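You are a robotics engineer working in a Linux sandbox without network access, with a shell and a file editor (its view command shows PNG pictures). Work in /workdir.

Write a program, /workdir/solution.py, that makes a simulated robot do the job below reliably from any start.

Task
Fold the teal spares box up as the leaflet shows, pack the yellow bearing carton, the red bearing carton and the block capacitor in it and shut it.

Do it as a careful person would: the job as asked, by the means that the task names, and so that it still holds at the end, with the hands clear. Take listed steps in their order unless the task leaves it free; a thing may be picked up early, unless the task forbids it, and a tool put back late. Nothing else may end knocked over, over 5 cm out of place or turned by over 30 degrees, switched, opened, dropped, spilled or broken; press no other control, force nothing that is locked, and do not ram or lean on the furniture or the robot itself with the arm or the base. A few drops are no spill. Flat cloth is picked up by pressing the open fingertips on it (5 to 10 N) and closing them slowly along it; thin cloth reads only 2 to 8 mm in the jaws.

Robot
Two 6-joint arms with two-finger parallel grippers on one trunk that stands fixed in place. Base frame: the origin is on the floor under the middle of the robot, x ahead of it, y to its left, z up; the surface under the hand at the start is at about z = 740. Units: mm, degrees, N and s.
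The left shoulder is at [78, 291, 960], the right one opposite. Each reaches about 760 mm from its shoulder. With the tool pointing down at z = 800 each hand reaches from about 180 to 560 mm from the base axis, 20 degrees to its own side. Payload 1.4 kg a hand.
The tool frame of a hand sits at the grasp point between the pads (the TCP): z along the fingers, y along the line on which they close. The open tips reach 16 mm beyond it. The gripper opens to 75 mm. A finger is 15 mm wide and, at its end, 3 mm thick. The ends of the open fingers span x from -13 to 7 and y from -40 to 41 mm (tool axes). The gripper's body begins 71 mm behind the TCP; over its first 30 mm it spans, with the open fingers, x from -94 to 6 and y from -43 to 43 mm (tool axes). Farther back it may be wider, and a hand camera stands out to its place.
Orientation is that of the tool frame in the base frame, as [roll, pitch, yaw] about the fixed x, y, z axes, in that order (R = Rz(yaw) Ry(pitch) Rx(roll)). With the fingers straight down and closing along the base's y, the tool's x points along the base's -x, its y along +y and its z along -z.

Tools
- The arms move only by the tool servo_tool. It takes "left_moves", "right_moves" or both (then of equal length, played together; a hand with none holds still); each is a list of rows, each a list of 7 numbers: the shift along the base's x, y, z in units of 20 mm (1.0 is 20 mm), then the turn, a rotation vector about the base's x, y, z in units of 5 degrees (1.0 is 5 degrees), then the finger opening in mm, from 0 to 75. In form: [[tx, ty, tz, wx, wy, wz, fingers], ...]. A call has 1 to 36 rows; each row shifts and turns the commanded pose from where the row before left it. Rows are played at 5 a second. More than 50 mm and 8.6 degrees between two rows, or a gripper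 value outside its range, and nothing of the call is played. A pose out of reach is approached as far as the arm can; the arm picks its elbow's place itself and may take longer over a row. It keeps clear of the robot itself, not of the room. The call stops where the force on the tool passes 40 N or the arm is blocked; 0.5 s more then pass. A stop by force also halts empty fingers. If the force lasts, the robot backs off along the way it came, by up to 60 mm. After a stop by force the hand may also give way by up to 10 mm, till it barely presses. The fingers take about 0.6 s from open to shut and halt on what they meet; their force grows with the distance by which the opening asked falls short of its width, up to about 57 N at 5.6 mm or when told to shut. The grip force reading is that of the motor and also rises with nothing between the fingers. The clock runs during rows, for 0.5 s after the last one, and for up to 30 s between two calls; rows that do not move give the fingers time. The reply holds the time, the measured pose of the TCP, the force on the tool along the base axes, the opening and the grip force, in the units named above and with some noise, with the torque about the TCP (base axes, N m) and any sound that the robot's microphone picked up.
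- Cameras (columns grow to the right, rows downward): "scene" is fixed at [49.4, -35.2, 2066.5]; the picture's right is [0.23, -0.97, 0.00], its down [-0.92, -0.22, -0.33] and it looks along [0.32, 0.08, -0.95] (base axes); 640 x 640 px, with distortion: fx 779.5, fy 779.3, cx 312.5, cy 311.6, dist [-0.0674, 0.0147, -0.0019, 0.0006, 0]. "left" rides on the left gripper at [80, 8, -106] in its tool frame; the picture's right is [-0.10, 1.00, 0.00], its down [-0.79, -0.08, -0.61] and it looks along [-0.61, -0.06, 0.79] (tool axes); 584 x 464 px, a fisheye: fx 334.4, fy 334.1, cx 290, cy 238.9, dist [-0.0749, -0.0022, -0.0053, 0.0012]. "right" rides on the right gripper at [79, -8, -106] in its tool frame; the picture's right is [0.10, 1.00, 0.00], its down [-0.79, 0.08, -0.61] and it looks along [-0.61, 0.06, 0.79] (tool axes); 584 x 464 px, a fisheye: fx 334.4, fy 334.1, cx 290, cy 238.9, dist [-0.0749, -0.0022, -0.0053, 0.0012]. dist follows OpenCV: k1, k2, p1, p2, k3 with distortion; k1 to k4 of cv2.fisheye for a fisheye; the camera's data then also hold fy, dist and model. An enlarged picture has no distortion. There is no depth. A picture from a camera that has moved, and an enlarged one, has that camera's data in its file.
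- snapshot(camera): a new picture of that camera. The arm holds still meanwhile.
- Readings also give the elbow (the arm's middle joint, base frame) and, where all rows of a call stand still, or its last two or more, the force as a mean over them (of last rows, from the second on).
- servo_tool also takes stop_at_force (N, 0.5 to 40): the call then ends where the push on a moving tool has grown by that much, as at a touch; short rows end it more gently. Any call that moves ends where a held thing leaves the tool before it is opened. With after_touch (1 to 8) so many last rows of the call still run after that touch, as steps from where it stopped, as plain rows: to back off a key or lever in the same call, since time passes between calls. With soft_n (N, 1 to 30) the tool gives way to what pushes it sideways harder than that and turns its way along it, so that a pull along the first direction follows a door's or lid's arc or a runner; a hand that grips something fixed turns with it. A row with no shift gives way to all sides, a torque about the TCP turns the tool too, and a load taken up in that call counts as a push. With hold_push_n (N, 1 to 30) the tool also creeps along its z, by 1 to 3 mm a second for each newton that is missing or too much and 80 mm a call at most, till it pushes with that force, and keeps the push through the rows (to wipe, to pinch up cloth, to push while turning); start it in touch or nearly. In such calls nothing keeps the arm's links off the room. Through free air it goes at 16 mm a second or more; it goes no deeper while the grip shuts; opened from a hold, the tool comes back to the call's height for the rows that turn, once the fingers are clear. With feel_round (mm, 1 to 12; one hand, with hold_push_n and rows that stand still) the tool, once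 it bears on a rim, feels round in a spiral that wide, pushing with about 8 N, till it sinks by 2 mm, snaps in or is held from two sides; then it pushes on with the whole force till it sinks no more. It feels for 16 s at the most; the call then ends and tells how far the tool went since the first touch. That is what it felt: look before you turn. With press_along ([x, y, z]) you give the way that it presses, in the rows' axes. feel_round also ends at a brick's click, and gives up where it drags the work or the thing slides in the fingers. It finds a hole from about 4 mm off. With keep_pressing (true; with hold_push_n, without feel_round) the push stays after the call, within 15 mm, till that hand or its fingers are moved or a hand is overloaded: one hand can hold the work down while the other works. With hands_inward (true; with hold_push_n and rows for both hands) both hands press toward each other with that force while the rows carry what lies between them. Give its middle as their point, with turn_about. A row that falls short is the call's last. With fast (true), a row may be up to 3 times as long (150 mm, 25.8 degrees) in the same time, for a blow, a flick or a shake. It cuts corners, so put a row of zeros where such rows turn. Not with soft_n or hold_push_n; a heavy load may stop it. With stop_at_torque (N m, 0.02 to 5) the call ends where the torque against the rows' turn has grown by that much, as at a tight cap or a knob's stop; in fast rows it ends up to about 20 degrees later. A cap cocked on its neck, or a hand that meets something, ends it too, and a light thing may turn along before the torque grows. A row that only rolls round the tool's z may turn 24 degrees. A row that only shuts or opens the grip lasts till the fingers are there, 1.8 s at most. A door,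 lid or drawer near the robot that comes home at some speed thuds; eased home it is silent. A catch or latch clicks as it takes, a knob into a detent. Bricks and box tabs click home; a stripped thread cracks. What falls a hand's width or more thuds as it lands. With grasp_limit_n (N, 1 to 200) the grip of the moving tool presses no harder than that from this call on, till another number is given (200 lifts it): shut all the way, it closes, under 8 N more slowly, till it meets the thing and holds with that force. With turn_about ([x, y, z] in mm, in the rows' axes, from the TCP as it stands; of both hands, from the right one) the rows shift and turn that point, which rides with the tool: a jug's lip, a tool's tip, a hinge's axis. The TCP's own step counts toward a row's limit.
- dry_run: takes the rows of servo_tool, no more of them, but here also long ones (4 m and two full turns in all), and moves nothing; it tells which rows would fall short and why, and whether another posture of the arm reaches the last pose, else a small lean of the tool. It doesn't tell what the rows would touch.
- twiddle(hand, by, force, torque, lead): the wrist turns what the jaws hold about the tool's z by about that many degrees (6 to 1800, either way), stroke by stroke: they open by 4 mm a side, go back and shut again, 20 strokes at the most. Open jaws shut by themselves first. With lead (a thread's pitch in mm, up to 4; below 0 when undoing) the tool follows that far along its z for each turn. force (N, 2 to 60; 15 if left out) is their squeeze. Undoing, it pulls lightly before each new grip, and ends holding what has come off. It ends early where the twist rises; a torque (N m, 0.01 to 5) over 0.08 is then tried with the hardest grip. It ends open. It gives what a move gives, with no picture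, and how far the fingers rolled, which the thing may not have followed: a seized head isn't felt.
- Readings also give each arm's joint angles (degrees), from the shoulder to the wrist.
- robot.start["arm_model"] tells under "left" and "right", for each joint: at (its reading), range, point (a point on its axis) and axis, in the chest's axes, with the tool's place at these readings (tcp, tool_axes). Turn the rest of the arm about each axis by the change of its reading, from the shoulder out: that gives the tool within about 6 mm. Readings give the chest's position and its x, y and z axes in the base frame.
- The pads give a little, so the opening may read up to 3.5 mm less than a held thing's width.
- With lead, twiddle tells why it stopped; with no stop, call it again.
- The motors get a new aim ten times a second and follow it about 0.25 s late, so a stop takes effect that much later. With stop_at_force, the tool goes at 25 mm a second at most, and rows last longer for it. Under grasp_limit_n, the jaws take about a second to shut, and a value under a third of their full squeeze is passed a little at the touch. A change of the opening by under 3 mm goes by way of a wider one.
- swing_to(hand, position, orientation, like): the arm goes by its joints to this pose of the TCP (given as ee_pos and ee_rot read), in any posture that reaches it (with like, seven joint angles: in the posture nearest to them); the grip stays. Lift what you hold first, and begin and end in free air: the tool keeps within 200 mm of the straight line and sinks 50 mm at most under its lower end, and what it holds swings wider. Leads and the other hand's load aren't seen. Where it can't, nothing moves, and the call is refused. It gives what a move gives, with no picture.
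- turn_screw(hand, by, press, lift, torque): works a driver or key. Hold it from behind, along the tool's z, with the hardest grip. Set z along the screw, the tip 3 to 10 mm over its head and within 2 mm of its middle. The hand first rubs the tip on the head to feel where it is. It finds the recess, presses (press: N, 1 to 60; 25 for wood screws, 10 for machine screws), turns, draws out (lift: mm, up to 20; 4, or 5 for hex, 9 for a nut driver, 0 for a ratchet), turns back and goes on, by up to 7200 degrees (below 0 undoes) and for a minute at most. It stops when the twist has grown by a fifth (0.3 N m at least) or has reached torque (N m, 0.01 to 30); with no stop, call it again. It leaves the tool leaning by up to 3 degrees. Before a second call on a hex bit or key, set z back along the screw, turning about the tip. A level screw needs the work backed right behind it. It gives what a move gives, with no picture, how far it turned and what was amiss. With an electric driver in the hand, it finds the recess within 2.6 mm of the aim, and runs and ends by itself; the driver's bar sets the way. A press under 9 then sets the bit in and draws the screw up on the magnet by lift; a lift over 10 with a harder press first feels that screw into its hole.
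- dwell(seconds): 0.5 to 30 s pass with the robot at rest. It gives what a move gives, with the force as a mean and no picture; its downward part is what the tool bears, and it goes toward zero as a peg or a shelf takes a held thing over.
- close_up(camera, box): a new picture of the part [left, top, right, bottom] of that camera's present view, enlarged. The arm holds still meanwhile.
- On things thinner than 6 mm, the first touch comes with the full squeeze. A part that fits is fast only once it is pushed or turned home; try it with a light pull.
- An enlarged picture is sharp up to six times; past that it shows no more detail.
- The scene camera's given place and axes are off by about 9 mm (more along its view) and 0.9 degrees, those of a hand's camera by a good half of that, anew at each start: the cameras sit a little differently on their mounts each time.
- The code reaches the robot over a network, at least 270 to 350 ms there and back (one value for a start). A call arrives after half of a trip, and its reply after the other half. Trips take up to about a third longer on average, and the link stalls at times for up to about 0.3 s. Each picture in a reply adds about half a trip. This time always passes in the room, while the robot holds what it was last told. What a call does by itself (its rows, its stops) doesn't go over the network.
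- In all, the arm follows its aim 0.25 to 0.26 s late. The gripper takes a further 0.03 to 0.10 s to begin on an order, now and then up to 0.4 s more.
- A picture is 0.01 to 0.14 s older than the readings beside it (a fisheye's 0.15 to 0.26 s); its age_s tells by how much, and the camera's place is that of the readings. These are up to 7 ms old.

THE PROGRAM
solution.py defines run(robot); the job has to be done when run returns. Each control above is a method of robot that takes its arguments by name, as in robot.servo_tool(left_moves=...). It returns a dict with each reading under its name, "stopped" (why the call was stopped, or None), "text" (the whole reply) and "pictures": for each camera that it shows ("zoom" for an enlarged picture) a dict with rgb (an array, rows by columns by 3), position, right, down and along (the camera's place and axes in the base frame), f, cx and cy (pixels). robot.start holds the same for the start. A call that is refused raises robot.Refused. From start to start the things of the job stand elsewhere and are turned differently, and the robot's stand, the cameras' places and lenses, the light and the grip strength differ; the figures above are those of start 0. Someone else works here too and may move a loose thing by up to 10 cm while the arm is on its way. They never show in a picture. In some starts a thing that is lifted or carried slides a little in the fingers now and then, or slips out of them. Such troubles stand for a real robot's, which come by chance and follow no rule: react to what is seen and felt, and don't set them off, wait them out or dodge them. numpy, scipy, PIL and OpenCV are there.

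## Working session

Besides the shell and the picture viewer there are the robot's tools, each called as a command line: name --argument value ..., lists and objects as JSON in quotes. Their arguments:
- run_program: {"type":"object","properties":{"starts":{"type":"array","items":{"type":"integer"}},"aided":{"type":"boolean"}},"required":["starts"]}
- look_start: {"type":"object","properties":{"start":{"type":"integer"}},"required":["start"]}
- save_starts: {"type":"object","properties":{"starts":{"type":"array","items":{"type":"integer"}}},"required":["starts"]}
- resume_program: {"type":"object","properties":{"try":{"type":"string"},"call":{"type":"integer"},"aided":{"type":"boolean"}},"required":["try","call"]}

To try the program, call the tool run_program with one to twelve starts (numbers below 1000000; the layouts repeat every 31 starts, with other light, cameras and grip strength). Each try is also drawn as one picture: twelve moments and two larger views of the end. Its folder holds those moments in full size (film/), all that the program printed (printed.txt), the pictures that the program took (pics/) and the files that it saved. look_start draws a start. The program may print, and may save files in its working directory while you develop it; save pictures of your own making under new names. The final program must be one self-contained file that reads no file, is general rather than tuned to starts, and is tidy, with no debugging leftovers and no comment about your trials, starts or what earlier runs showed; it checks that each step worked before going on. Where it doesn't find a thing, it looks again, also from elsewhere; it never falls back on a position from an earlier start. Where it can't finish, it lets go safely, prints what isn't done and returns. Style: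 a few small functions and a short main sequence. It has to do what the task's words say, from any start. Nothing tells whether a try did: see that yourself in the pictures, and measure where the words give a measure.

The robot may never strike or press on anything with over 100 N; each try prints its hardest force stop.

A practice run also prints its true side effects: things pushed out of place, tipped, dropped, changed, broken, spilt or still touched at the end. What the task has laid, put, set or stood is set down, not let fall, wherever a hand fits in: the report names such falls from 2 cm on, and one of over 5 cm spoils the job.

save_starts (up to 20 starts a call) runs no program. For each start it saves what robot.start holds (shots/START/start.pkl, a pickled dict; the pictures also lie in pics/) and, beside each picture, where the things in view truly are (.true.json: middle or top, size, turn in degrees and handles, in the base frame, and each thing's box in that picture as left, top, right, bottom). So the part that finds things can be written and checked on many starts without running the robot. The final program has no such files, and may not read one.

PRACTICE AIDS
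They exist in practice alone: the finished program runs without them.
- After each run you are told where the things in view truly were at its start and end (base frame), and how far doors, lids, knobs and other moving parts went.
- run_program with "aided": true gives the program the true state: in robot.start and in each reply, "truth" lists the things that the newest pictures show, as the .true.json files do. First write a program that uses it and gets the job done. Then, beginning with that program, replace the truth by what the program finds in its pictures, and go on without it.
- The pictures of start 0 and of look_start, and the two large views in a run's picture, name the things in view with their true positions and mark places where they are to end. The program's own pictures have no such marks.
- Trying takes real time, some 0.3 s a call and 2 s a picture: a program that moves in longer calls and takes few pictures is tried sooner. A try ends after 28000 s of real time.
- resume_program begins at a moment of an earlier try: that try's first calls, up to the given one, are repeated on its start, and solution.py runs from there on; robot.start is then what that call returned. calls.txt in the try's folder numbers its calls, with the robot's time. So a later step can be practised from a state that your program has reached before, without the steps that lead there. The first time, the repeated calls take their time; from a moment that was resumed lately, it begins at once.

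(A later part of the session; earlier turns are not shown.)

```bash
cd /workdir; cat src/c_cell.py
```

```text
# ---------------------------------------------------------------- moving and looking

CRUISE = TABLE + 85
LEAFLET = (570, -30)  # the hands keep out of the table's far left part beyond this corner, where the leaflet stands
WALL = 465  # the room's wall may stand this far to the left
HOMES = {"left": Way(aim((330, 290, CRUISE + 60), 180), OPEN), "right": Way(aim((330, -290, CRUISE + 60), 180), OPEN)}


def other_hand(hand):
    return HANDS[hand == "left"]


def leaflet_gap(points, free=0.0):
    """How far points are from where the leaflet may stand; up to x = free it is known not to."""
    return np.maximum(max(free, LEAFLET[0]) + 0.3 * (points[..., 2] - TABLE) - points[..., 0], LEAFLET[1] - points[..., 1])


def trunk_gap(points):
    """How far the balls of an arm stay from the robot's chest and shoulders."""
    x, y, z = np.moveaxis(points, -1, 0)
    gaps = np.minimum(np.maximum(x - 165, z - 868), np.maximum(np.hypot(x - 60, np.abs(y) - 300) - 66, z - 1050))
    return (gaps - BALLS[:, 4]).min(-1)


def comfort(hand, poses, x=0.0, y=0.0):
    """How far, in about mm, an arm stays from its joints' limits, the trunk, the wall and the leaflet at each pose.

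    A thing that lies at x, y shows that there is room round it.
    """
    points = balls(hand, solve(hand, np.asarray(poses)))
    gaps = np.minimum(max(WALL, y + 90) - points[..., 1], leaflet_gap(points, (x + 45) * (y > LEAFLET[1]))) - BALLS[:, 4]
    return np.min([2 * joint_margins(hand, poses), trunk_gap(points), gaps.min(-1)], 0)


def route(hand, start, end, height):
    """Way points from one free pose to another; where they lie apart, above a height and round the leaflet."""
    if np.linalg.norm((end.pose - start.pose)[:2, 3]) < 12 and np.linalg.norm(turn_between(start.pose, end.pose)) < 12:
        return line(start, end, 25)
    first, last = (shift(UP * max(height - way.pose[2, 3], 0)) @ way.pose for way in (start, end))
    joints = solve(hand, np.array([first, last]), 17)
    count = int(max(np.linalg.norm((last - first)[:3, 3]) / 40, np.linalg.norm(np.ptp(joints, axis=0)[3:]) / 8)) + 1
    ways = [Way(first, start.width)]
    for share in np.arange(1, count + 1) / count:
        pose = chain(hand, joints[0] + share * (joints[1] - joints[0]))[6]
        x, y, z = blend(first, last, share)[:3, 3]
        pose[:3, 3] = x if share == 1 else min(x, LEAFLET[0] - 55 + 1.5 * max(LEAFLET[1] - 30 - y, 0)), y, z
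        ways.append(Way(pose, end.width))
    return line(start, ways[0], 25) + ways[1:] + line(ways[-1], end, 20)


def side_by_side(routes):
    """The way points of the hands as pairs; a hand that is done waits."""
    length = max(map(len, routes.values()))
    return [{hand: ways[min(step, len(ways) - 1)] for hand, ways in routes.items()} for step in range(length)]


class Cell:
    """The robot and what it knows of the box."""

    def __init__(self, robot):
        self.robot = robot
        self.arms = {hand: Arm(hand, robot.start) for hand in HANDS}
        self.gains = {camera: colour_gains(picture) for camera, picture in robot.start["pictures"].items()}
        self.box = Tracker(self.arms)
        self.cruise = dict.fromkeys(HANDS, CRUISE)
        self.shunned = set()
        self.holder = None
        self.carrier = None
        self.items = {}
        self.clicks = 0
        self.trouble = None

    def play(self, routes, grip=200):
        """Play the hands' way points together."""
        rows = {hand: [] for hand in routes}
        for ways in side_by_side(routes):
            parts = {hand: self.arms[hand].rows(way) for hand, way in ways.items()}
            for hand, part in parts.items():
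                rows[hand] += part + [[0] * 6 + part[0][6:]] * (max(map(len, parts.values())) - len(part))
        for first in range(0, max(map(len, rows.values())), 36):
            moves = {hand + "_moves": part[first:first + 36] for hand, part in rows.items()}
            reply = self.robot.servo_tool(**moves, grasp_limit_n=grip)
            for arm in self.arms.values():
                arm.read(reply)
            self.robot.played(self, routes, first + 36 >= max(map(len, rows.values())))  #dbg
            self.clicks += reply["text"].count("click")
            if reply["stopped"]:
                for arm in self.arms.values():
                    arm.restart()
                raise Trouble("a move was stopped: " + reply["stopped"])
            if "hand out of reach" in reply["text"]:
                for arm in self.arms.values():
                    if np.linalg.norm((arm.way.pose - arm.pose)[:3, 3]) > 15:
                        arm.restart()
                    arm.adrift = True
                self.robot.say(reply["text"][reply["text"].index("hand out of reach") - 30:][:200])  #dbg
                raise Trouble("a hand could not get where it should")

    def move(self, plans, step=6.0, wait=0, grip=200):
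        """Move hands in step through way points, by so many mm a row; a holding hand leans against the other's push."""
        if self.holder and self.holder not in plans:
            hold, (ways,) = self.arms[self.holder].way, plans.values()
            plans = {**plans, self.holder: [hold._replace(push=np.r_[-way.push[:2] / 2, hold.push[2:]]) for way in ways]}
        routes = {hand: [self.arms[hand].way] for hand in plans}
        for goals in side_by_side(plans):
            count = max(steps_between(routes[hand][-1], goal, step) for hand, goal in goals.items())
            for hand, goal in goals.items():
                routes[hand] += between(routes[hand][-1], goal, count)
        self.play({hand: ways[1:] + ways[-1:] * wait for hand, ways in routes.items()}, grip)

    def settle(self, arm):
        """In free air, make the robot's command a known one again by naming it outright."""
        arm.restart()
        angles = Rotation.from_matrix(arm.command[:3, :3]).as_euler("xyz", degrees=True)
        with suppress(self.robot.Refused):
            arm.read(self.robot.swing_to(hand=arm.name, position=arm.command[:3, 3].tolist(), orientation=angles.tolist()))
            arm.adrift = False

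    def room(self, stages):
        """The routes for stages of goals, and how near the arms come to each other on them."""
        now = {hand: arm.way for hand, arm in self.arms.items()}
        plans, passed = [], []
        for goals in stages:
            plans.append({hand: route(hand, now[hand], goal, self.cruise[hand]) for hand, goal in goals.items()})
            for ways in side_by_side(plans[-1]):
                now.update(ways)
                joints = np.array([solve(hand, now[hand].pose) for hand in HANDS])
                passed += [joints, joints - [arm.offsets for arm in self.arms.values()]]
        return clearance(*np.moveaxis(passed, 1, 0)).min(), plans

    def travel(self, **goals):
        """Take free hands to poses in free air, together or in turn, as keeps the arms apart."""
        for hand in goals:
            if self.arms[hand].adrift:
                self.settle(self.arms[hand])
        turns = [{hand: goal} for hand, goal in goals.items()]
        choices = [[goals], turns, turns[::-1]]
        if len(goals) == 2:
            choices += [[{hand: HOMES[hand]}] + order for hand, order in zip(goals, (turns[::-1], turns))]
        options = []
        for stages in choices:
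            options.append(self.room(stages))
            if options[-1][0] > 22:
                break
        for routes in max(options, key=lambda option: option[0])[1]:
            self.play({hand: ways + ways[-1:] for hand, ways in routes.items()})

    def send(self, hand, goal):
        """Take one hand to a pose and the other out of its way."""
        self.travel(**{hand: goal, other_hand(hand): HOMES[other_hand(hand)]})

    def picture(self, camera):
        reply = self.robot.snapshot(camera=camera)
        self.clicks += reply["text"].count("click")
        return View(balanced(reply["pictures"][camera], self.gains[camera]))

    def first_views(self):
        return {camera: View(balanced(picture, self.gains[camera])) for camera, picture in self.robot.start["pictures"].items()}

    def look(self, hand):
        """Bring the box's shape up to date from a hand's camera."""
        view = self.picture(hand)
        self.robot.looking(self, hand, view)  #dbg
        self.box.update(self.arms[hand], view)
        self.robot.looked(self, hand)  #dbg

    def sight(self, hand):
        """The box's frame as a hand finds it now; it has to be about where it was expected."""
        expected = self.box.place
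        self.look(hand)
        if np.linalg.norm((self.box.place - expected) * [1, 1, 2.6]) > 40:
            raise Trouble("the box is not where it was")
        return self.box.frame


def way_in(frame, pose, width, force=(0, 0, 0), finger=0.0):
    """A way point from a pose and force in a frame, both meant for a point so far along the jaws."""
    pose, force = frame @ pose, frame[:3, :3] @ force
    return Way(pose @ shift([0, -finger, 0]), width, np.r_[force, np.cross(pose[:3, 1] * finger, force)])


def overlooking(hand, point):
    """The way point of an open hand at a point, with its camera toward its shoulder."""
    x, y, _ = SHOULDERS[hand] - point
    return Way(aim(point, np.degrees(np.arctan2(y, x)), np.interp(np.hypot(x, y), [420, 600], [0, 28])), OPEN)


def shifted(way, vector):
    return Way(shift(vector) @ way.pose, way.width)


def raised(way, height):
    return shifted(way, UP * height)


def press_down(cell, goals):
    """Lower hands gently on to what lies under them and build up their push."""
    cell.move({hand: [raised(way, 9)] for hand, way in goals.items()}, step=16)
    cell.move({hand: [raised(way, 0), way._replace(push=way.push / 6), way] for hand, way in goals.items()}, step=3.5)


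def let_go(cell, hands, height):
    """Ease the hands' push off where they stand, and lift them."""
    plans, cell.holder = {}, None
    for hand in hands:
        arm = cell.arms[hand]
        eased = raised(arm.way, 0)
        eased.pose[:2, 3] = arm.pose[:2, 3]
        plans[hand] = [eased, raised(eased, 6), raised(eased, height)]
    cell.move(plans, step=18)


def lifting_off(arm, height):
    eased = Way(arm.pose, min(arm.width + 12, OPEN))
    return [eased._replace(width=arm.way.width), eased, eased, raised(eased, max(height - eased.pose[2, 3], 0))]


def withdraw(cell):
    """Set down what a hand still carries, let go of whatever the hands touch, and lift them straight up."""
    carrier, cell.carrier, cell.holder = cell.arms.get(cell.carrier), None, None
    if carrier and carrier.width > 20:
        with suppress(Trouble):
            cell.move({carrier.name: [raised(Way(carrier.pose, 0), TABLE + 2 - carrier.pose[2, 3])]}, wait=2, grip=30)
    for hands in (HANDS, HANDS[:1], HANDS[1:], HANDS):
        with suppress(Trouble):
            cell.move({hand: lifting_off(cell.arms[hand], cell.cruise[hand]) for hand in hands}, step=10)
            if hands == HANDS:
                return


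@contextmanager
def recovering(cell):
    """Go on after something that fails, with both hands withdrawn."""
    try:
        yield
    except Trouble as trouble:
        cell.robot.say("TROUBLE", trouble, getattr(cell.box, "last", ""))  #dbg
        cell.robot.film()  #dbg
        cell.trouble = trouble
        withdraw(cell)


def persist(cell, action, check, tries=4):
    """Repeat an action till a check shows that it has worked."""
    for _ in range(tries):
        cell.trouble = Trouble("it did not come out as it should")
        with recovering(cell):
            action()
        with recovering(cell):
            if check():
                return
        cell.robot.say("AGAIN") if tries < 10 else 0  #dbg
    raise Stuck(cell.trouble)


def look_down(cell, hand):
    cell.send(hand, overlooking(hand, carry(cell.box.frame, (-20, 0, 215))))
    cell.look(hand)


def survey(cell, hand):
    """Look at the box from where a hand is, or else from high above it with either hand."""
    with suppress(Trouble):
        return cell.look(hand)
    cell.robot.say("SURVEY", cell.box.last)  #dbg
    with suppress(Trouble):
        return look_down(cell, hand)
    return look_down(cell, other_hand(hand))


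def sweep(cell, hand, ways, stride):
    """Lead a hand along an arc, a stride ahead of where it has got to, and push harder when it falls behind."""
    def progress():
        return np.argmin([np.linalg.norm((way.pose - cell.arms[hand].pose)[:3, 3]) for way in ways])

    last, done, effort = len(ways) - 1, progress(), 1.0
    for _ in range(last // stride + 12):
        target = min(done + stride, last)
        middle = ways[(done + target + 1) // 2]
        push = middle.push * min(effort, 22 / np.linalg.norm(middle.push[:3]))
        cell.move({hand: [middle._replace(push=push), ways[target]._replace(push=push)]}, step=9)
        done = progress()
        cell.robot.say("   sweep", target, done, effort)  #dbg
        if done > target + 70:
            raise Trouble("a finger slipped off a panel")
        if done >= last - 3 or (done >= last - 7 and effort > 1.15):
            return
        effort = np.clip(effort + (target - done - 1) / (3 * stride), 0.8, 2.6)
    raise Trouble("a panel would not bend far enough")


def learn_mount(cell, hand):
    """Learn a camera's place on its hand from the fingers, seen alike against two parts of the blank."""
    arm, seen = cell.arms[hand], []
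    for spot in ((0, 0), (12, 12), (-12, -12), (-30, 0), (30, 0), (0, 25), (0, -25), (170, 0), (190, 0)):
        with recovering(cell):
            cell.send(hand, overlooking(hand, carry(cell.box.frame, (*spot, 55))))
        zoom = balanced(cell.robot.close_up(camera=hand, box=[130, 95, 460, 390])["pictures"]["zoom"], cell.gains[hand])
        ends = [find_finger_end(zoom, pixel) for pixel in project(zoom, arm.lens, FINGER_ENDS)]
        cell.robot.say("ends", hand, ends)  #dbg
        if any(end is None for end in ends):
            view = cell.picture(hand)
            cell.box.expect_place(search_box([(view, cell.box.eye(arm, view))], cell.box.shape, np.arange(-180, 180, 4)))
            continue
        for earlier in seen:
            if np.abs(earlier - ends).max() < 1.3:
                arm.mount = fit_mount(zoom, arm.lens, (earlier + ends) / 2)
                return
        seen.append(np.array(ends))
    raise Trouble("the fingers were not seen against the blank")


def find_box(cell):
    """Find the flat blank in the first pictures, then with each hand from near by."""
    views = [(view, camera_pose(view.picture)) for view in cell.first_views().values()]
    cell.box.expect_place(search_box(views, cell.box.shape, np.arange(-180, 180, 4)))
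    for hand in HANDS:
        learn_mount(cell, hand)
        survey(cell, hand)


# ---------------------------------------------------------------- sliding the blank

PRESS_SPOTS = [(0, 0), (-45, 0), (-150, 0), (-150, 45), (-150, -45), (95, 0), (170, 0), (225, 0),
               (0, 100), (0, -100), (-95, 100), (-95, -100), (92, 100), (92, -100)]
TABLE_NEAR = 280


def swept_by(path):
    """The points of the table that the flat blank covers along a path."""
    points = np.r_[RIM_POINTS[::2], np.pad(PRESS_SPOTS, ((0, 0), (0, 1)))]
    return np.concatenate([carry(on_table(place), points) for place in path])


def slide_path(start, goal):
    """Places from a start to a goal, in a bow that keeps the lid's end from swinging out toward the leaflet."""
    goal = np.r_[goal[:2], start[2] + wrap(goal[2] - start[2])]
    straight = np.linspace(start, goal, int(np.linalg.norm((goal - start) * [1, 1, 2.6]) / 10) + 2)
    bow = np.outer(np.sin(np.linspace(0, np.pi, len(straight))), [-0.55, -0.83, 0])
    known = swept_by([start, goal])[:, :2] + 6
    for depth in range(0, 200, 10):
        path = straight + depth * bow
        points = swept_by(path[::2])
        if (points[leaflet_gap(points) < 0, None, :2] < known).all(-1).any(-1).all() or path[:, 0].min() < 290:
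            break
    return path


def pressing(hand, path, spot, force=14.0):
    """The poses and pushes of a hand that takes a spot of the blank along a path, leaning back where it is far."""
    track = np.array([carry(on_table(place), (*spot, CARD)) for place in path])
    reach, ahead = SHOULDERS[hand] - track, np.gradient(track, axis=0)
    leans = np.interp(np.hypot(reach[:, 0], reach[:, 1]), [400, 520], [0, 14])
    poses = [aim(point, 180, 0, lean, np.degrees(np.arctan2(y, x))) for point, lean, (x, y, _) in zip(track, leans, reach)]
    pushes = force * (0.62 * ahead / (np.linalg.norm(ahead, axis=1)[:, None] + 1e-9) - UP)
    return np.array(poses), np.pad(pushes, ((0, 0), (0, 3)))


def postures(arm, path, spot):
    """Along a path: whether a hand can press on a spot, and its commanded joints when lifted, in touch and pushing."""
    poses, pushes = pressing(arm.name, path, spot)
    lifted, joints = shift(UP * (CRUISE - TABLE)) @ poses, solve(arm.name, poses)
    commands = np.array([solve(arm.name, lifted, 17), joints, joints + give(arm.name, joints, pushes)]) - arm.offsets
    usable = (joint_margins(arm.name, poses) > 10) & (joint_margins(arm.name, lifted) > -4) & (poses[:, 0, 3] > TABLE_NEAR)
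    return usable & (trunk_gap(balls(arm.name, commands)).min(0) > 8), commands


def plan_stroke(cell, path):
    """How far along a path two hands can take the blank at best, and by which spots; those that have failed come last."""
    lefts, rights = ({spot: postures(arm, path, spot) for spot in PRESS_SPOTS} for arm in cell.arms.values())
    options = []
    for (left, (left_can, left_joints)), (right, (right_can, right_joints)) in product(lefts.items(), rights.items()):
        span = np.linalg.norm(np.subtract(left, right))
        if span > 165 and left_can[0] and right_can[0]:
            count = np.argmin(np.r_[left_can & right_can & (clearance(left_joints, right_joints).min(0) > 18), False])
            if count > 1 and clearance(left_joints[:2, None, 0], right_joints[:2, 0]).min() > 14:
                failed = len(cell.shunned & {*zip(HANDS, (left, right))})
                options.append((-failed, count, min(span, 300) - abs(left[1]) - abs(right[1]), left, right))
    if not options:
        raise Trouble("the blank cannot be reached with both hands")
    _, count, _, *spots = max(options)
    return count, dict(zip(HANDS, spots))


def slide(cell, goal):
    """Take the flat blank one stroke toward a place by pressing on it with both hands."""
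    start = cell.box.place
    path = slide_path(start, goal + [0, 0, np.clip(0.2 * wrap(goal[2] - start[2]), -8, 8)])
    count, spots = plan_stroke(cell, path)
    cell.shunned.update(spots.items())
    cell.robot.say("slide", start, path[count - 1], count, len(path), *spots.values())  #dbg
    cell.travel(**{hand: Way(shift(UP * 40) @ pressing(hand, path, spot)[0][0], 0) for hand, spot in spots.items()})
    landing, stroke = {}, {}
    for hand, spot in spots.items():
        cell.sight(hand)
        poses, pushes = pressing(hand, path[:count] + np.linspace(cell.box.place - start, [0, 0, 0], count), spot)
        landing[hand] = Way(poses[0], 0, pushes[0] * [0, 0, 1, 0, 0, 0])
        stroke[hand] = [Way(pose, 0, push) for pose, push in zip(poses, pushes)]
        stroke[hand] += stroke[hand][-1:] + [landing[hand]._replace(pose=poses[-1])]
    press_down(cell, landing)
    cell.box.expect_place(path[count - 1])
    cell.move(stroke, step=8)
    cell.shunned.clear()
    let_go(cell, HANDS, 40)
```

```bash
cd /workdir; cat src/d_fold.py
```

```text
# ---------------------------------------------------------------- folding

def crease_moment(angle):
    """N mm for each mm of a crease's length, while it is bent for the first time."""
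    return np.interp(angle, [0, 10, 28, 60, 90, 180], [0, 1.1, 2.05, 1.65, 1.3, 1.15])


def along_and_normal(angle):
    return heading(angle)[:2], heading(angle + 90)[:2]


class Section:
    """A hand that works across one crease, in the upright plane through a point of it."""

    def __init__(self, cell, name, hand, camera, pitch=0):
        self.cell, self.name, self.hand, self.frame = cell, name, hand, cell.box.frame
        panel = PANELS[name]
        self.camera, self.pitch, self.out = panel.out + camera, pitch, panel.out
        self.hinge = np.array([*panel.hinge, 6.3 * abs(np.sin(np.radians(pitch)))])
        self.outer = np.sign(aim((0, 0, 0), self.camera)[:3, 1] @ heading(self.out))
        outline = np.array(panel.outline) - panel.hinge
        self.length = 46.5 if name == "inner wall" else (outline @ heading(self.out)[:2]).max()
        self.span = np.ptp(outline @ heading(self.out + 90)[:2])

    def finger(self, side, spot, lean, width, force=(0, 0), opening=None):
        """The way point with the outer (1) or inner (-1) finger's end at a spot (outward, up), leaning outward."""
        plane = np.stack([heading(self.out), UP], 1)
        pose = aim(self.hinge + plane @ spot, self.camera, self.pitch, lean, self.out)
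        return way_in(self.frame, pose, width if opening is None else opening, plane @ force, side * self.outer * width / 2)

    def poker(self, spot, force=(0, 0)):
        """The way point with the shut fingers' end at a spot."""
        return self.finger(0, spot, 4, 0, force)

    def pushing(self, angle, share=1.0):
        """The way point that bends the panel at an angle: on its edge up to upright, then on its back."""
        along, normal = along_and_normal(angle)
        on_back = np.interp(angle, [75, 100], [0, 1])
        radius = self.length - 11 * on_back
        spot = CARD / 2 * ([0, 1] - normal) + radius * along + (1 - on_back) * np.array([3.5, -5]) - 2.5 * on_back * normal
        dip = np.interp(angle, [8, 20, 30, 60, 100, 180], [-18, -12, -4, 10, 14, 85])
        force = crease_moment(max(angle, 22)) * self.span / radius / np.sin(np.radians(max(angle, 22) - dip))
        return self.poker(spot, -share * force * heading(dip)[:2])

    def move(self, ways, **how):
        self.cell.move({self.hand: ways}, **how)

    def look(self):
        self.frame = self.cell.sight(self.hand)


def nip(cell, *job, lean=18):
    """Press the blank down with one finger and lift a panel's edge with the other, till it stays a little raised."""
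    work = Section(cell, *job)
    width = min(work.length + 27, OPEN)
    level = np.degrees(CARD / width)
    cell.send(work.hand, work.finger(-1, (-22, 62), level, width))
    work.look()
    landing = work.finger(-1, (-22, CARD), level, width)._replace(push=np.r_[-18 * UP, 0, 0, 0])
    press_down(cell, {work.hand: landing})
    felt = cell.arms[work.hand].pose @ np.linalg.inv(landing.pose)
    cell.robot.say("   felt", (cell.arms[work.hand].pose - landing.pose)[:3, 3], np.linalg.inv(cell.box.frame)[:3, :3] @ turn_between(landing.pose, cell.arms[work.hand].pose))  #dbg

    def pinching(angle, force, opening, both=0.0):
        way = work.finger(-1, (-22, CARD), angle, work.length + 21.5 + angle / 9, force, opening)
        return Way(felt @ way.pose @ turn([0, min(angle + 18, 0) * 0.6, 0]), opening, way.push - np.r_[both * UP, 0, 0, 0])

    work.move([landing._replace(pose=felt @ landing.pose, push=pinching(level, (0, -13), 0, 5).push)])
    work.move([pinching(level, (-1, -13), 0, 5)], wait=4, grip=7)
    work.move([pinching(level, (-3, -20), 0, 4)] * 5 + [pinching(angle, (-6, -25), 0) for angle in np.arange(-4, -lean - 1, -7)], grip=15)
    work.move([pinching(-lean, (0, -force), OPEN) for force in (15, 5, 1)]
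              + [work.finger(-1, (-22, 55), -8, work.length + 20, opening=OPEN)], step=13)
    cell.box.expect_angle(work.name, 11, 3)


def take_hold(cell, hand, start, hold, force):
    """Bring one hand to the start of its work, and hold the blank down with the other."""
    other, (spot, *posture) = other_hand(hand), hold
    pose = aim((*spot, CARD), *posture)
    cell.travel(**{hand: start, other: raised(way_in(cell.box.frame, pose, 0), 62)})
    press_down(cell, {other: way_in(cell.sight(other), pose, 0, (0, 0, -force))})
    cell.holder = other


def push_over(cell, job, hold, goal, seconds, force, rest):
    """Push a raised edge toward its crease till the panel stands, then bend it on to a goal and keep it there a while."""
    work = Section(cell, *job)
    take_hold(cell, work.hand, work.poker((work.length + 11, 62)), hold, 20)
    work.look()
    start, free = cell.box.angle(work.name), min(goal - 35, 100)
    ways = [work.pushing(angle) for angle in np.r_[20:70, 70:goal + 1:1.5] if angle > min(start, 90) - 10]
    if start < 30:
        press_down(cell, {work.hand: work.poker((work.length + 11, 0), (0, -2))})
        work.move([work.poker((work.length + 3, 0.5), (-push, -1.5)) for push in (0.5, 3, 6)]
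                  + [work.pushing(angle) for angle in (8, 8, 12, 16, 20)], step=3)
    else:
        work.move([work.poker((work.length + 11, 30)), raised(ways[0], 0)], step=10)
    sweep(cell, work.hand, ways, 11)
    work.move([work.pushing(goal, force / np.linalg.norm(work.pushing(goal).push[:3]))], wait=5 * seconds)
    work.move([work.pushing(angle, 0.3) for angle in np.linspace(goal, free, 6)] + [work.pushing(free, 0)]
              + [work.poker((22 + 100 - free, height)) for height in (40, 70)], step=11)
    cell.box.expect_angle(work.name, rest, 5)
    for name, panel in PANELS.items():
        if panel.parent == work.name:
            cell.box.expect_angle(name, -5, 5)
    let_go(cell, [cell.holder], 62)


def turn_ear(cell, name, hand, flip, hold):
    """Clamp an ear from above and turn it in, far past square."""
    panel = PANELS[name]
    sense, side = -np.sign(panel.hinge[0] * panel.hinge[1]), np.sign(panel.hinge[1])
    corner = np.array([panel.hinge[0], 76.5 * side, 0])
    start = np.clip(cell.box.angle(name), 30, 90)

    def clamping(angle, width, rise=0.0):
        toward = panel.out + sense * angle
        return way_in(cell.box.frame, aim(corner + 43 * heading(toward) + (30 + rise) * UP, toward + flip), width)

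    def astride(rise):
        ear = carry(panel_poses(cell.box.shape)[NAMES.index(name)], corner + 43 * heading(panel.out) + (0, 38 * side, CARD / 2))
        way = clamping(start, 54, rise)
        across = way.pose[:3, 1]
        return way._replace(pose=shift(across * (across @ (ear - way.pose[:3, 3]))) @ way.pose)

    take_hold(cell, hand, astride(45), hold, 10)
    cell.sight(hand)
    cell.move({hand: [astride(25), astride(0)]}, step=9, wait=1)
    cell.move({hand: [clamping(start, 0)]}, wait=3, grip=30)
    cell.move({hand: [clamping(angle, 0, 1.5) for angle in np.linspace(start, 156, 24)]}, wait=30, grip=30)
    cell.move({hand: [clamping(angle, 0) for angle in np.linspace(156, 88, 10)]}, grip=30)
    cell.move({hand: [clamping(88, 30), clamping(88, 30), clamping(88, 30, 45)]}, step=14)
    cell.box.expect_angle(name, 87)
    let_go(cell, [cell.holder], 62)


def drag(cell, goal):
    """Clamp a standing side from above and take the box by it to a place."""
    def carrying(work):
        held = np.linalg.inv(work.frame) @ work.finger(0, (0, 26), 0, 0).pose
        return [on_table(place) @ held for place in slide_path(cell.box.place, goal)]

    work = max((Section(cell, f"{side} side", hand, camera, pitch) for side in HANDS if cell.box.angle(f"{side} side") > 60
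                for hand in HANDS for camera in (90, -90) for pitch in (-20, 0, 20)),
               key=lambda work: min(comfort(work.hand, carrying(work)).min(), 45) - abs(work.pitch) / 4)
    cell.robot.say("drag", work.name, work.hand, work.camera - work.out, work.pitch, comfort(work.hand, carrying(work)).min())  #dbg
    cell.send(work.hand, work.finger(0, (0, 75), 0, 50))
    work.look()
    work.move([work.finger(0, (0, 60), 0, 50), work.finger(0, (0, 26), 0, 50)], step=12)
    work.move([work.finger(0, (0, 26), 0, 0)], wait=4, grip=45)
    work.move([Way(pose, 0) for pose in carrying(work)], step=14, wait=1, grip=45)
    cell.box.expect_place(goal)
    work.frame = cell.box.frame
    work.move([work.finger(0, (0, height), 0, 40) for height in (26, 26, 26, 75)], step=14)


def lifting(work, side, length, angle, lean, width, under):
    """The way point at which a leaning finger carries the end of a row of panels up about the first crease."""
    along, normal = along_and_normal(angle)
    spot = length * along + CARD / 2 * ([0, 1] - normal) - under * heading(90 - lean)[:2] + [3.5 * (side < 1), 0]
    force = crease_moment(0.75 * max(angle, 8)) * work.span / length
    return work.finger(side, spot, lean, width, force * normal - np.interp(angle, [0, 20, 50], [4, 3.5, 0]) * along)


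def get_under(work, side, length, lean, width):
    press_down(work.cell, {work.hand: work.finger(side, (length + 10, 0.5), lean, width, (0, -2.5))})
    work.move([work.finger(side, (length + 3.5 * (side < 1) - 1, 1), lean, width, force) for force in ((-1, -2), (-3.5, -1))], step=3)


def rolling(work, angle):
    """The way point at which the inner finger rolls the inner wall over the top of the front wall."""
    along, normal = along_and_normal(90 + angle)
    spot = (-3.4, 49.5) + np.interp(angle, [50, 100], [24, 33]) * along - 4.8 * normal
    force = np.interp(angle, [0, 20, 45, 100, 150], [3, 6, 9.5, 6.5, 6]) * (normal - 0.2 * along)
    return work.finger(-1, spot, np.interp(angle, [90, 150], [20, -4]), np.interp(angle, [90, 150], [45, 34]), force)


def raise_strip(work):
    """Push the straight strip up with the inner finger."""
    box = work.cell.box
    edge = carry(np.linalg.inv(box.frame) @ panel_poses(box.shape)[NAMES.index("inner wall")], (-173, 0, 0)) - work.hinge
    length, start = np.clip(np.linalg.norm(edge) + 2, 75, 100), np.degrees(np.arctan2(edge[2], -edge[0]))
    ways = [lifting(work, -1, length, angle, np.interp(angle, [40, 80], [24, 20]), np.interp(angle, [45, 85], [0, 45]),
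                    np.interp(angle, [4, 60, 90], [6, 14, 25])) for angle in range(4, 91) if angle > min(start, 80) - 14]
    if start < 18:
        get_under(work, -1, length + 1.5, 24, 0)
    else:
        work.move([work.finger(-1, (115, 40), 24, 0), raised(ways[0], 0)], step=10)
    sweep(work.cell, work.hand, ways, 12)


def raise_hook(work):
    """Push a strip that has curled and sprung back up again with the outer finger."""
    start = np.clip(work.cell.box.angle("front wall") - 10, 14, 60)
    ways = [lifting(work, 1, 50, angle, 20, OPEN, 12) for angle in np.arange(start, 83, 0.7)]
    work.move([work.finger(1, (66, 62), 20, OPEN), raised(ways[0], 0)], step=10)
    sweep(work.cell, work.hand, ways, 22)
    work.move([rolling(work, 95)], wait=2)


def lock_wall(work):
    """Squeeze and rock the rolled wall till its tabs click into their slots, and press its top down."""
    arm = work.cell.arms[work.hand]
    work.move([work.finger(-1, (-19, 20), -14, 30, (3, -5))], wait=1)
    work.move([work.finger(0, (-1, 22), -14, 0, (0, -4))], wait=6, grip=35)
    work.move([work.finger(0, (1, 22), -22, 0, (0, -9))], wait=3, grip=20)
    work.move([work.finger(0, (-1, 22), -12, 0, (0, -6))], wait=1, grip=12)
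    here = work.finger(0, (-1, min(arm.pose[2, 3] - TABLE, 22)), -12, 0)
    work.move([here], grip=12)
    work.move([here._replace(width=36)] * 3 + [work.finger(0, (-3, 64), -6, 36)] * 2, step=16)
    top = Section(work.cell, work.name, work.hand, 135).finger(0, (-6, 51), 0, 0, (0, -6))
    press_down(work.cell, {work.hand: top})
    if (top.pose - arm.pose)[2, 3] < 6:
        work.move([top._replace(push=3 * top.push)], wait=3)
    work.move([raised(top, 0), raised(top, 30)], step=14)


def fold_front(cell, job, hold):
    """Roll the front wall over the ears and lock it, going on from whatever shape it is in."""
    work = Section(cell, *job)
    take_hold(cell, work.hand, work.finger(-1, (111, 62), 24, 0), hold, 22)
    work.look()
    curled = cell.box.angle("wall top") + cell.box.angle("inner wall") > 85
    if curled and cell.box.angle("front wall") > 78:
        work.move([work.finger(0, (-10, height), -14, 50) for height in (75, 75, 24)], step=12)
    else:
        (raise_hook if curled else raise_strip)(work)
        sweep(cell, work.hand, [rolling(work, angle) for angle in range(95 * curled, 151)], 18)
    for name, angle in zip(STRIP, (89, 85, 94)):
        cell.box.expect_angle(name, angle, 2)
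    for side in HANDS:
        cell.box.expect_angle(f"{side} side", 89, 2)
        cell.box.expect_angle(f"{side} front ear", 90, 1)
    lock_wall(work)
    let_go(cell, [cell.holder], 62)


AJAR = 64  # the lid's angle at which the flap's end is still clear above the front wall
SPAN = 62  # how far the jaws are open while they straddle the lid's end


def on_lid(wall, lid, far, under=0.0):
    """A spot so far along the lid and so far under its middle plane, with the back wall and the lid at these angles."""
    along, normal = along_and_normal(wall + lid)
    return (0, CARD / 2) + 48.2 * heading(wall)[:2] + far * along + under * normal


def raise_lid(work):
    """Clamp the flap and swing the lid and the back wall up by it, till they stay raised."""
    flap = np.clip(work.cell.box.angle("flap"), 45, 62)

    def clamping(angle, width, rise=0.0, pull=0.0):
        along, normal = along_and_normal(angle)
        lean = 82 - flap - angle
        spot = on_lid(angle, 0, 133) + 17 * heading(angle + flap)[:2] + rise * heading(90 - lean)[:2]
        return work.finger(0, spot, lean, width, pull * (normal + 0.7 * along))

    work.move([clamping(0, 40, 45), clamping(0, 40)], step=10)
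    work.move([clamping(0, 0)], wait=3, grip=40)
    work.move([clamping(angle, 0, 0, 1.5) for angle in range(3, 40, 3)], step=10, wait=15, grip=40)
    work.move([clamping(angle, 0) for angle in np.linspace(39, 15, 8)], step=12, grip=40)
    work.move([clamping(15, 44), clamping(15, 44), clamping(15, 44, 45)], step=12)
    work.move([work.finger(1, spot, 30, 70) for spot in ((240, 95), (192, 15))], step=14)


def lower_lid(work, clamp):
    """With the front wall clamped, fold the back wall up and the lid over, till the wings are inside.

    The finger slides toward the hinge as it pushes, which keeps the free box down on the table.
    """
    cell, start = work.cell, work.cell.box.angle("back wall") + 0.7 * work.cell.box.angle("lid")

    def closing(lid, far=None, width=70):
        along, normal = along_and_normal(90 + lid)
        far = far or 118 - 0.45 * lid
        return work.finger(1, on_lid(90, lid, far, -3), 30, width, (180 - start) / far * (normal - 0.4 * along))

    cell.travel(**{work.hand: work.finger(0, (210, 70), 24, 40), clamp.hand: clamp.finger(0, (-3.4, 75), 0, 40)})
    cell.cruise[work.hand] = TABLE + 215
    clamp.look()
    clamp.move([clamp.finger(0, (-3.4, height), 0, 40) for height in (66, 24)], step=10)
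    clamp.move([clamp.finger(0, (-3.4, 24), 0, 0, (0, -4))], wait=3)
    cell.holder = clamp.hand
    work.look()
    ways = [lifting(work, 1, 181, angle, 30, 70, 20) for angle in range(9, 91) if angle > min(start, 80) - 12]
    if start < 20:
        raise_lid(work)
    else:
        work.move([work.finger(1, (215, 70), 30, 70), raised(ways[0], 0)], step=14)
    cell.box.expect_angle("back wall", 47)
    cell.box.expect_angle("lid", 38)
    sweep(cell, work.hand, ways, 10)
    work.move([closing(lid) for lid in (0, 7, 14, 21, 28, 34, 34, 26, 18)], step=10)
    cell.holder = None
    clamp.move([clamp.finger(0, (-3.4, 24), 0, 28)] * 3 + [clamp.finger(0, (2, 66), 10, 28)] * 2 + [clamp.finger(0, (110, 70), 10, 28)], step=14)
    cell.box.guesses = likely_angles("lid")
    work.move([closing(lid) for lid in np.linspace(18, 60, 10)], step=7, wait=5)
    cell.box.expect_angle("back wall", 87, 2)
    cell.box.expect_angle("lid", AJAR, 4)
    work.move([closing(60 - 5 * share, 91 - 28 * share, 70 - 70 * share) for share in np.linspace(0, 1, 13)], wait=1)


def plant(work, lean):
    """Plant the shut fingers on the table at the foot of a wall, as a stop for the box."""
    work.cell.travel(**{work.hand: work.finger(0, (28, 70), lean, 0)})
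    work.look()
    press_down(work.cell, {work.hand: work.finger(0, (5, 0), lean, 0, (0, -18))})
    work.cell.holder = work.hand


def lower_sprung_lid(work, stop):
    """Push a lid that has sprung open just above its crease till the back wall stands, then hold it ajar."""
    cell, start, rest = work.cell, work.cell.box.angle("back wall"), work.cell.box.angle("lid")

    def pushing(wall, force):
        lid = np.interp(wall, [start, 88], [rest, AJAR - 2])
        return work.finger(0, on_lid(wall, lid, 20, -4), np.interp(wall, [60, 88], [38, 30]), 0, -force * heading(22)[:2])

    cell.travel(**{work.hand: shifted(pushing(start, 0), work.frame[:3, 0] * 25)})
    plant(stop, 40)
    work.look()
    work.move([shifted(pushing(start, 0), work.frame[:3, 0] * 8)])
    sweep(cell, work.hand, [pushing(wall, 1 + (wall - start) / 12) for wall in np.arange(start - 6, 91)], 14)
    work.move([work.finger(0, on_lid(90, AJAR - 4, far, -4), 30, 0, force) for far, force in
               ((20, (-4, -2)), (40, (-3, -2.5)), (60, (-2, -2.5)), (58, (-1, -2.5)))], step=4, wait=1)
    cell.box.expect_angle("back wall", 87, 2)
    cell.box.expect_angle("lid", AJAR, 4)
    let_go(cell, [stop.hand], 10)
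    stop.move([stop.finger(0, (110, 70), 25, 0)], step=14)


def steer(work, way, bias):
    """Take a hand to a way point under load, adding what it falls short by to a bias; False if it is held up."""
    across = work.frame[:3, 1]
    for _ in range(4):
        work.move([way._replace(pose=shift(bias) @ way.pose)], step=4)
        miss = (way.pose - work.cell.arms[work.hand].pose)[:3, 3]
        miss -= across * (across @ miss)
        work.cell.robot.say("   steer", miss @ work.frame[:3, :3], bias @ work.frame[:3, :3], *felt_angles(work))  #dbg
        if np.abs(miss).max() < 1.2 or np.abs(bias + miss).max() > 20:
            break
        bias += np.clip(0.8 * miss, -4, 4)
    return np.abs(miss).max() < 6


def straddling(work, lid, flap, depth, push=0.0, press=1.0):
    """The way point with one finger pressing on the lid and the other's tip on the flap, so far under the lid."""
    along, normal = along_and_normal(87 + lid)
    cos, sin = heading(flap)[:2]
    spot = on_lid(87, lid, 133 + (depth * cos + CARD / 2) / sin, depth)
    lean = 93 - lid - np.degrees(np.arcsin((depth + CARD / 2) / SPAN))
    way = work.finger(-1, spot, lean, SPAN, -push * along)
    return way._replace(push=way.push + work.finger(1, spot, lean, SPAN, press * normal).push)


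def felt_angles(work):
    """The angles of the lid and the flap, from where the straddling fingers have got to."""
    tips = carry(np.linalg.inv(work.frame) @ work.cell.arms[work.hand].pose, np.outer((1, -1), (0, work.outer * SPAN / 2, 0)))
    on_top, before = (tips - work.hinge)[:, ::2]
    out, up = on_top - on_lid(87, 80, 0, -CARD / 2)
    lid = 93 - np.degrees(np.arctan2(up, -out))
    beyond, under = np.array(along_and_normal(87 + lid)) @ (before - on_lid(87, lid, 133 + CARD / 2))
    return lid, np.degrees(np.arctan2(under, beyond))


def bending_flap(work, lid, rest, flap):
    """The way point that bends the flap from its rest to an angle; the tip keeps to its face, short of its edge."""
    depth = np.interp(flap, [rest, 88], [min(40.3 * heading(rest)[1] - 5, 30), 30])
    return straddling(work, lid, flap, depth, np.interp(flap, [rest + 3, 80, 89, 102], [0, 2.5, 4, 4.8]))


def guide_flap(work, ajar, rest, goal):
    """Bend the flap to a goal and lower the lid; True if the flap has gone in behind the front wall."""
    box, bias = work.cell.box, np.zeros(3)
    work.move([bending_flap(work, ajar, rest, flap) for flap in np.linspace(rest - 5, 80, 4)], step=4)
    if not steer(work, bending_flap(work, ajar, rest, 89), bias):
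        return False
    box.expect_angle("lid", ajar, 5)
    box.expect_angle("flap", 86, 10)
    work.look()
    ways = [bending_flap(work, ajar, rest, flap) for flap in (goal - 6, goal)]
    ways += [straddling(work, 73, goal, 29, 4.8, 2), straddling(work, 78, goal, 23, 5.3, 4)]
    if box.angle("back wall") + box.angle("lid") > 87 + ajar + 7 or not all(steer(work, way, bias) for way in ways):
        return False
    work.move([straddling(work, 84, 92, 13, 3, 6)], step=3, wait=2)
    lid, flap = felt_angles(work)
    work.cell.robot.say("   felt", lid, flap)  #dbg
    return lid > 80.5 and flap > 68


def tuck_flap(back, front, ajar):
    """Take the lid over with the jaws astride its end, stop the box from behind and guide the flap into it."""
    cell = back.cell
    cell.travel(**{front.hand: shifted(bending_flap(front, AJAR, 58, 45), front.frame[:3, :3] @ (-20, 0, 38))})
    front.look()
    rest = np.clip(cell.box.angle("flap"), 48, 72)
    ready = bending_flap(front, AJAR, rest, rest - 12)
    front.move([raised(ready, 20), ready], wait=1)
    let_go(cell, [back.hand], 20)
    plant(back, 20)
    for goal in (102, 105, 109):
        if guide_flap(front, ajar, rest, goal):
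            return
        front.move([straddling(front, AJAR, flap, 26) for flap in (88, 65, rest - 12)], step=4, wait=5)
        ajar = AJAR + 5
    raise Trouble("the flap would not go inside")


def press_lid(work):
    """Press the lid home with the finger that rests on it."""
    def pressing_at(lid, lean, force):
        return work.finger(1, on_lid(87, lid, 72, -CARD / 2), lean, SPAN, (0, -force))

    work.move([pressing_at(86, 4, 3.5)], step=4)
    steer(work, pressing_at(92, 5, 2.5), np.zeros(3))
    work.move([work.cell.arms[work.hand].way], wait=45)
    for name, angle, spread in (("back wall", 87.5, 1), ("lid", 91, 8), ("flap", 86, 1)):
        work.cell.box.expect_angle(name, angle, spread)
    let_go(work.cell, [work.hand], 60)
    let_go(work.cell, [other_hand(work.hand)], 90)
```

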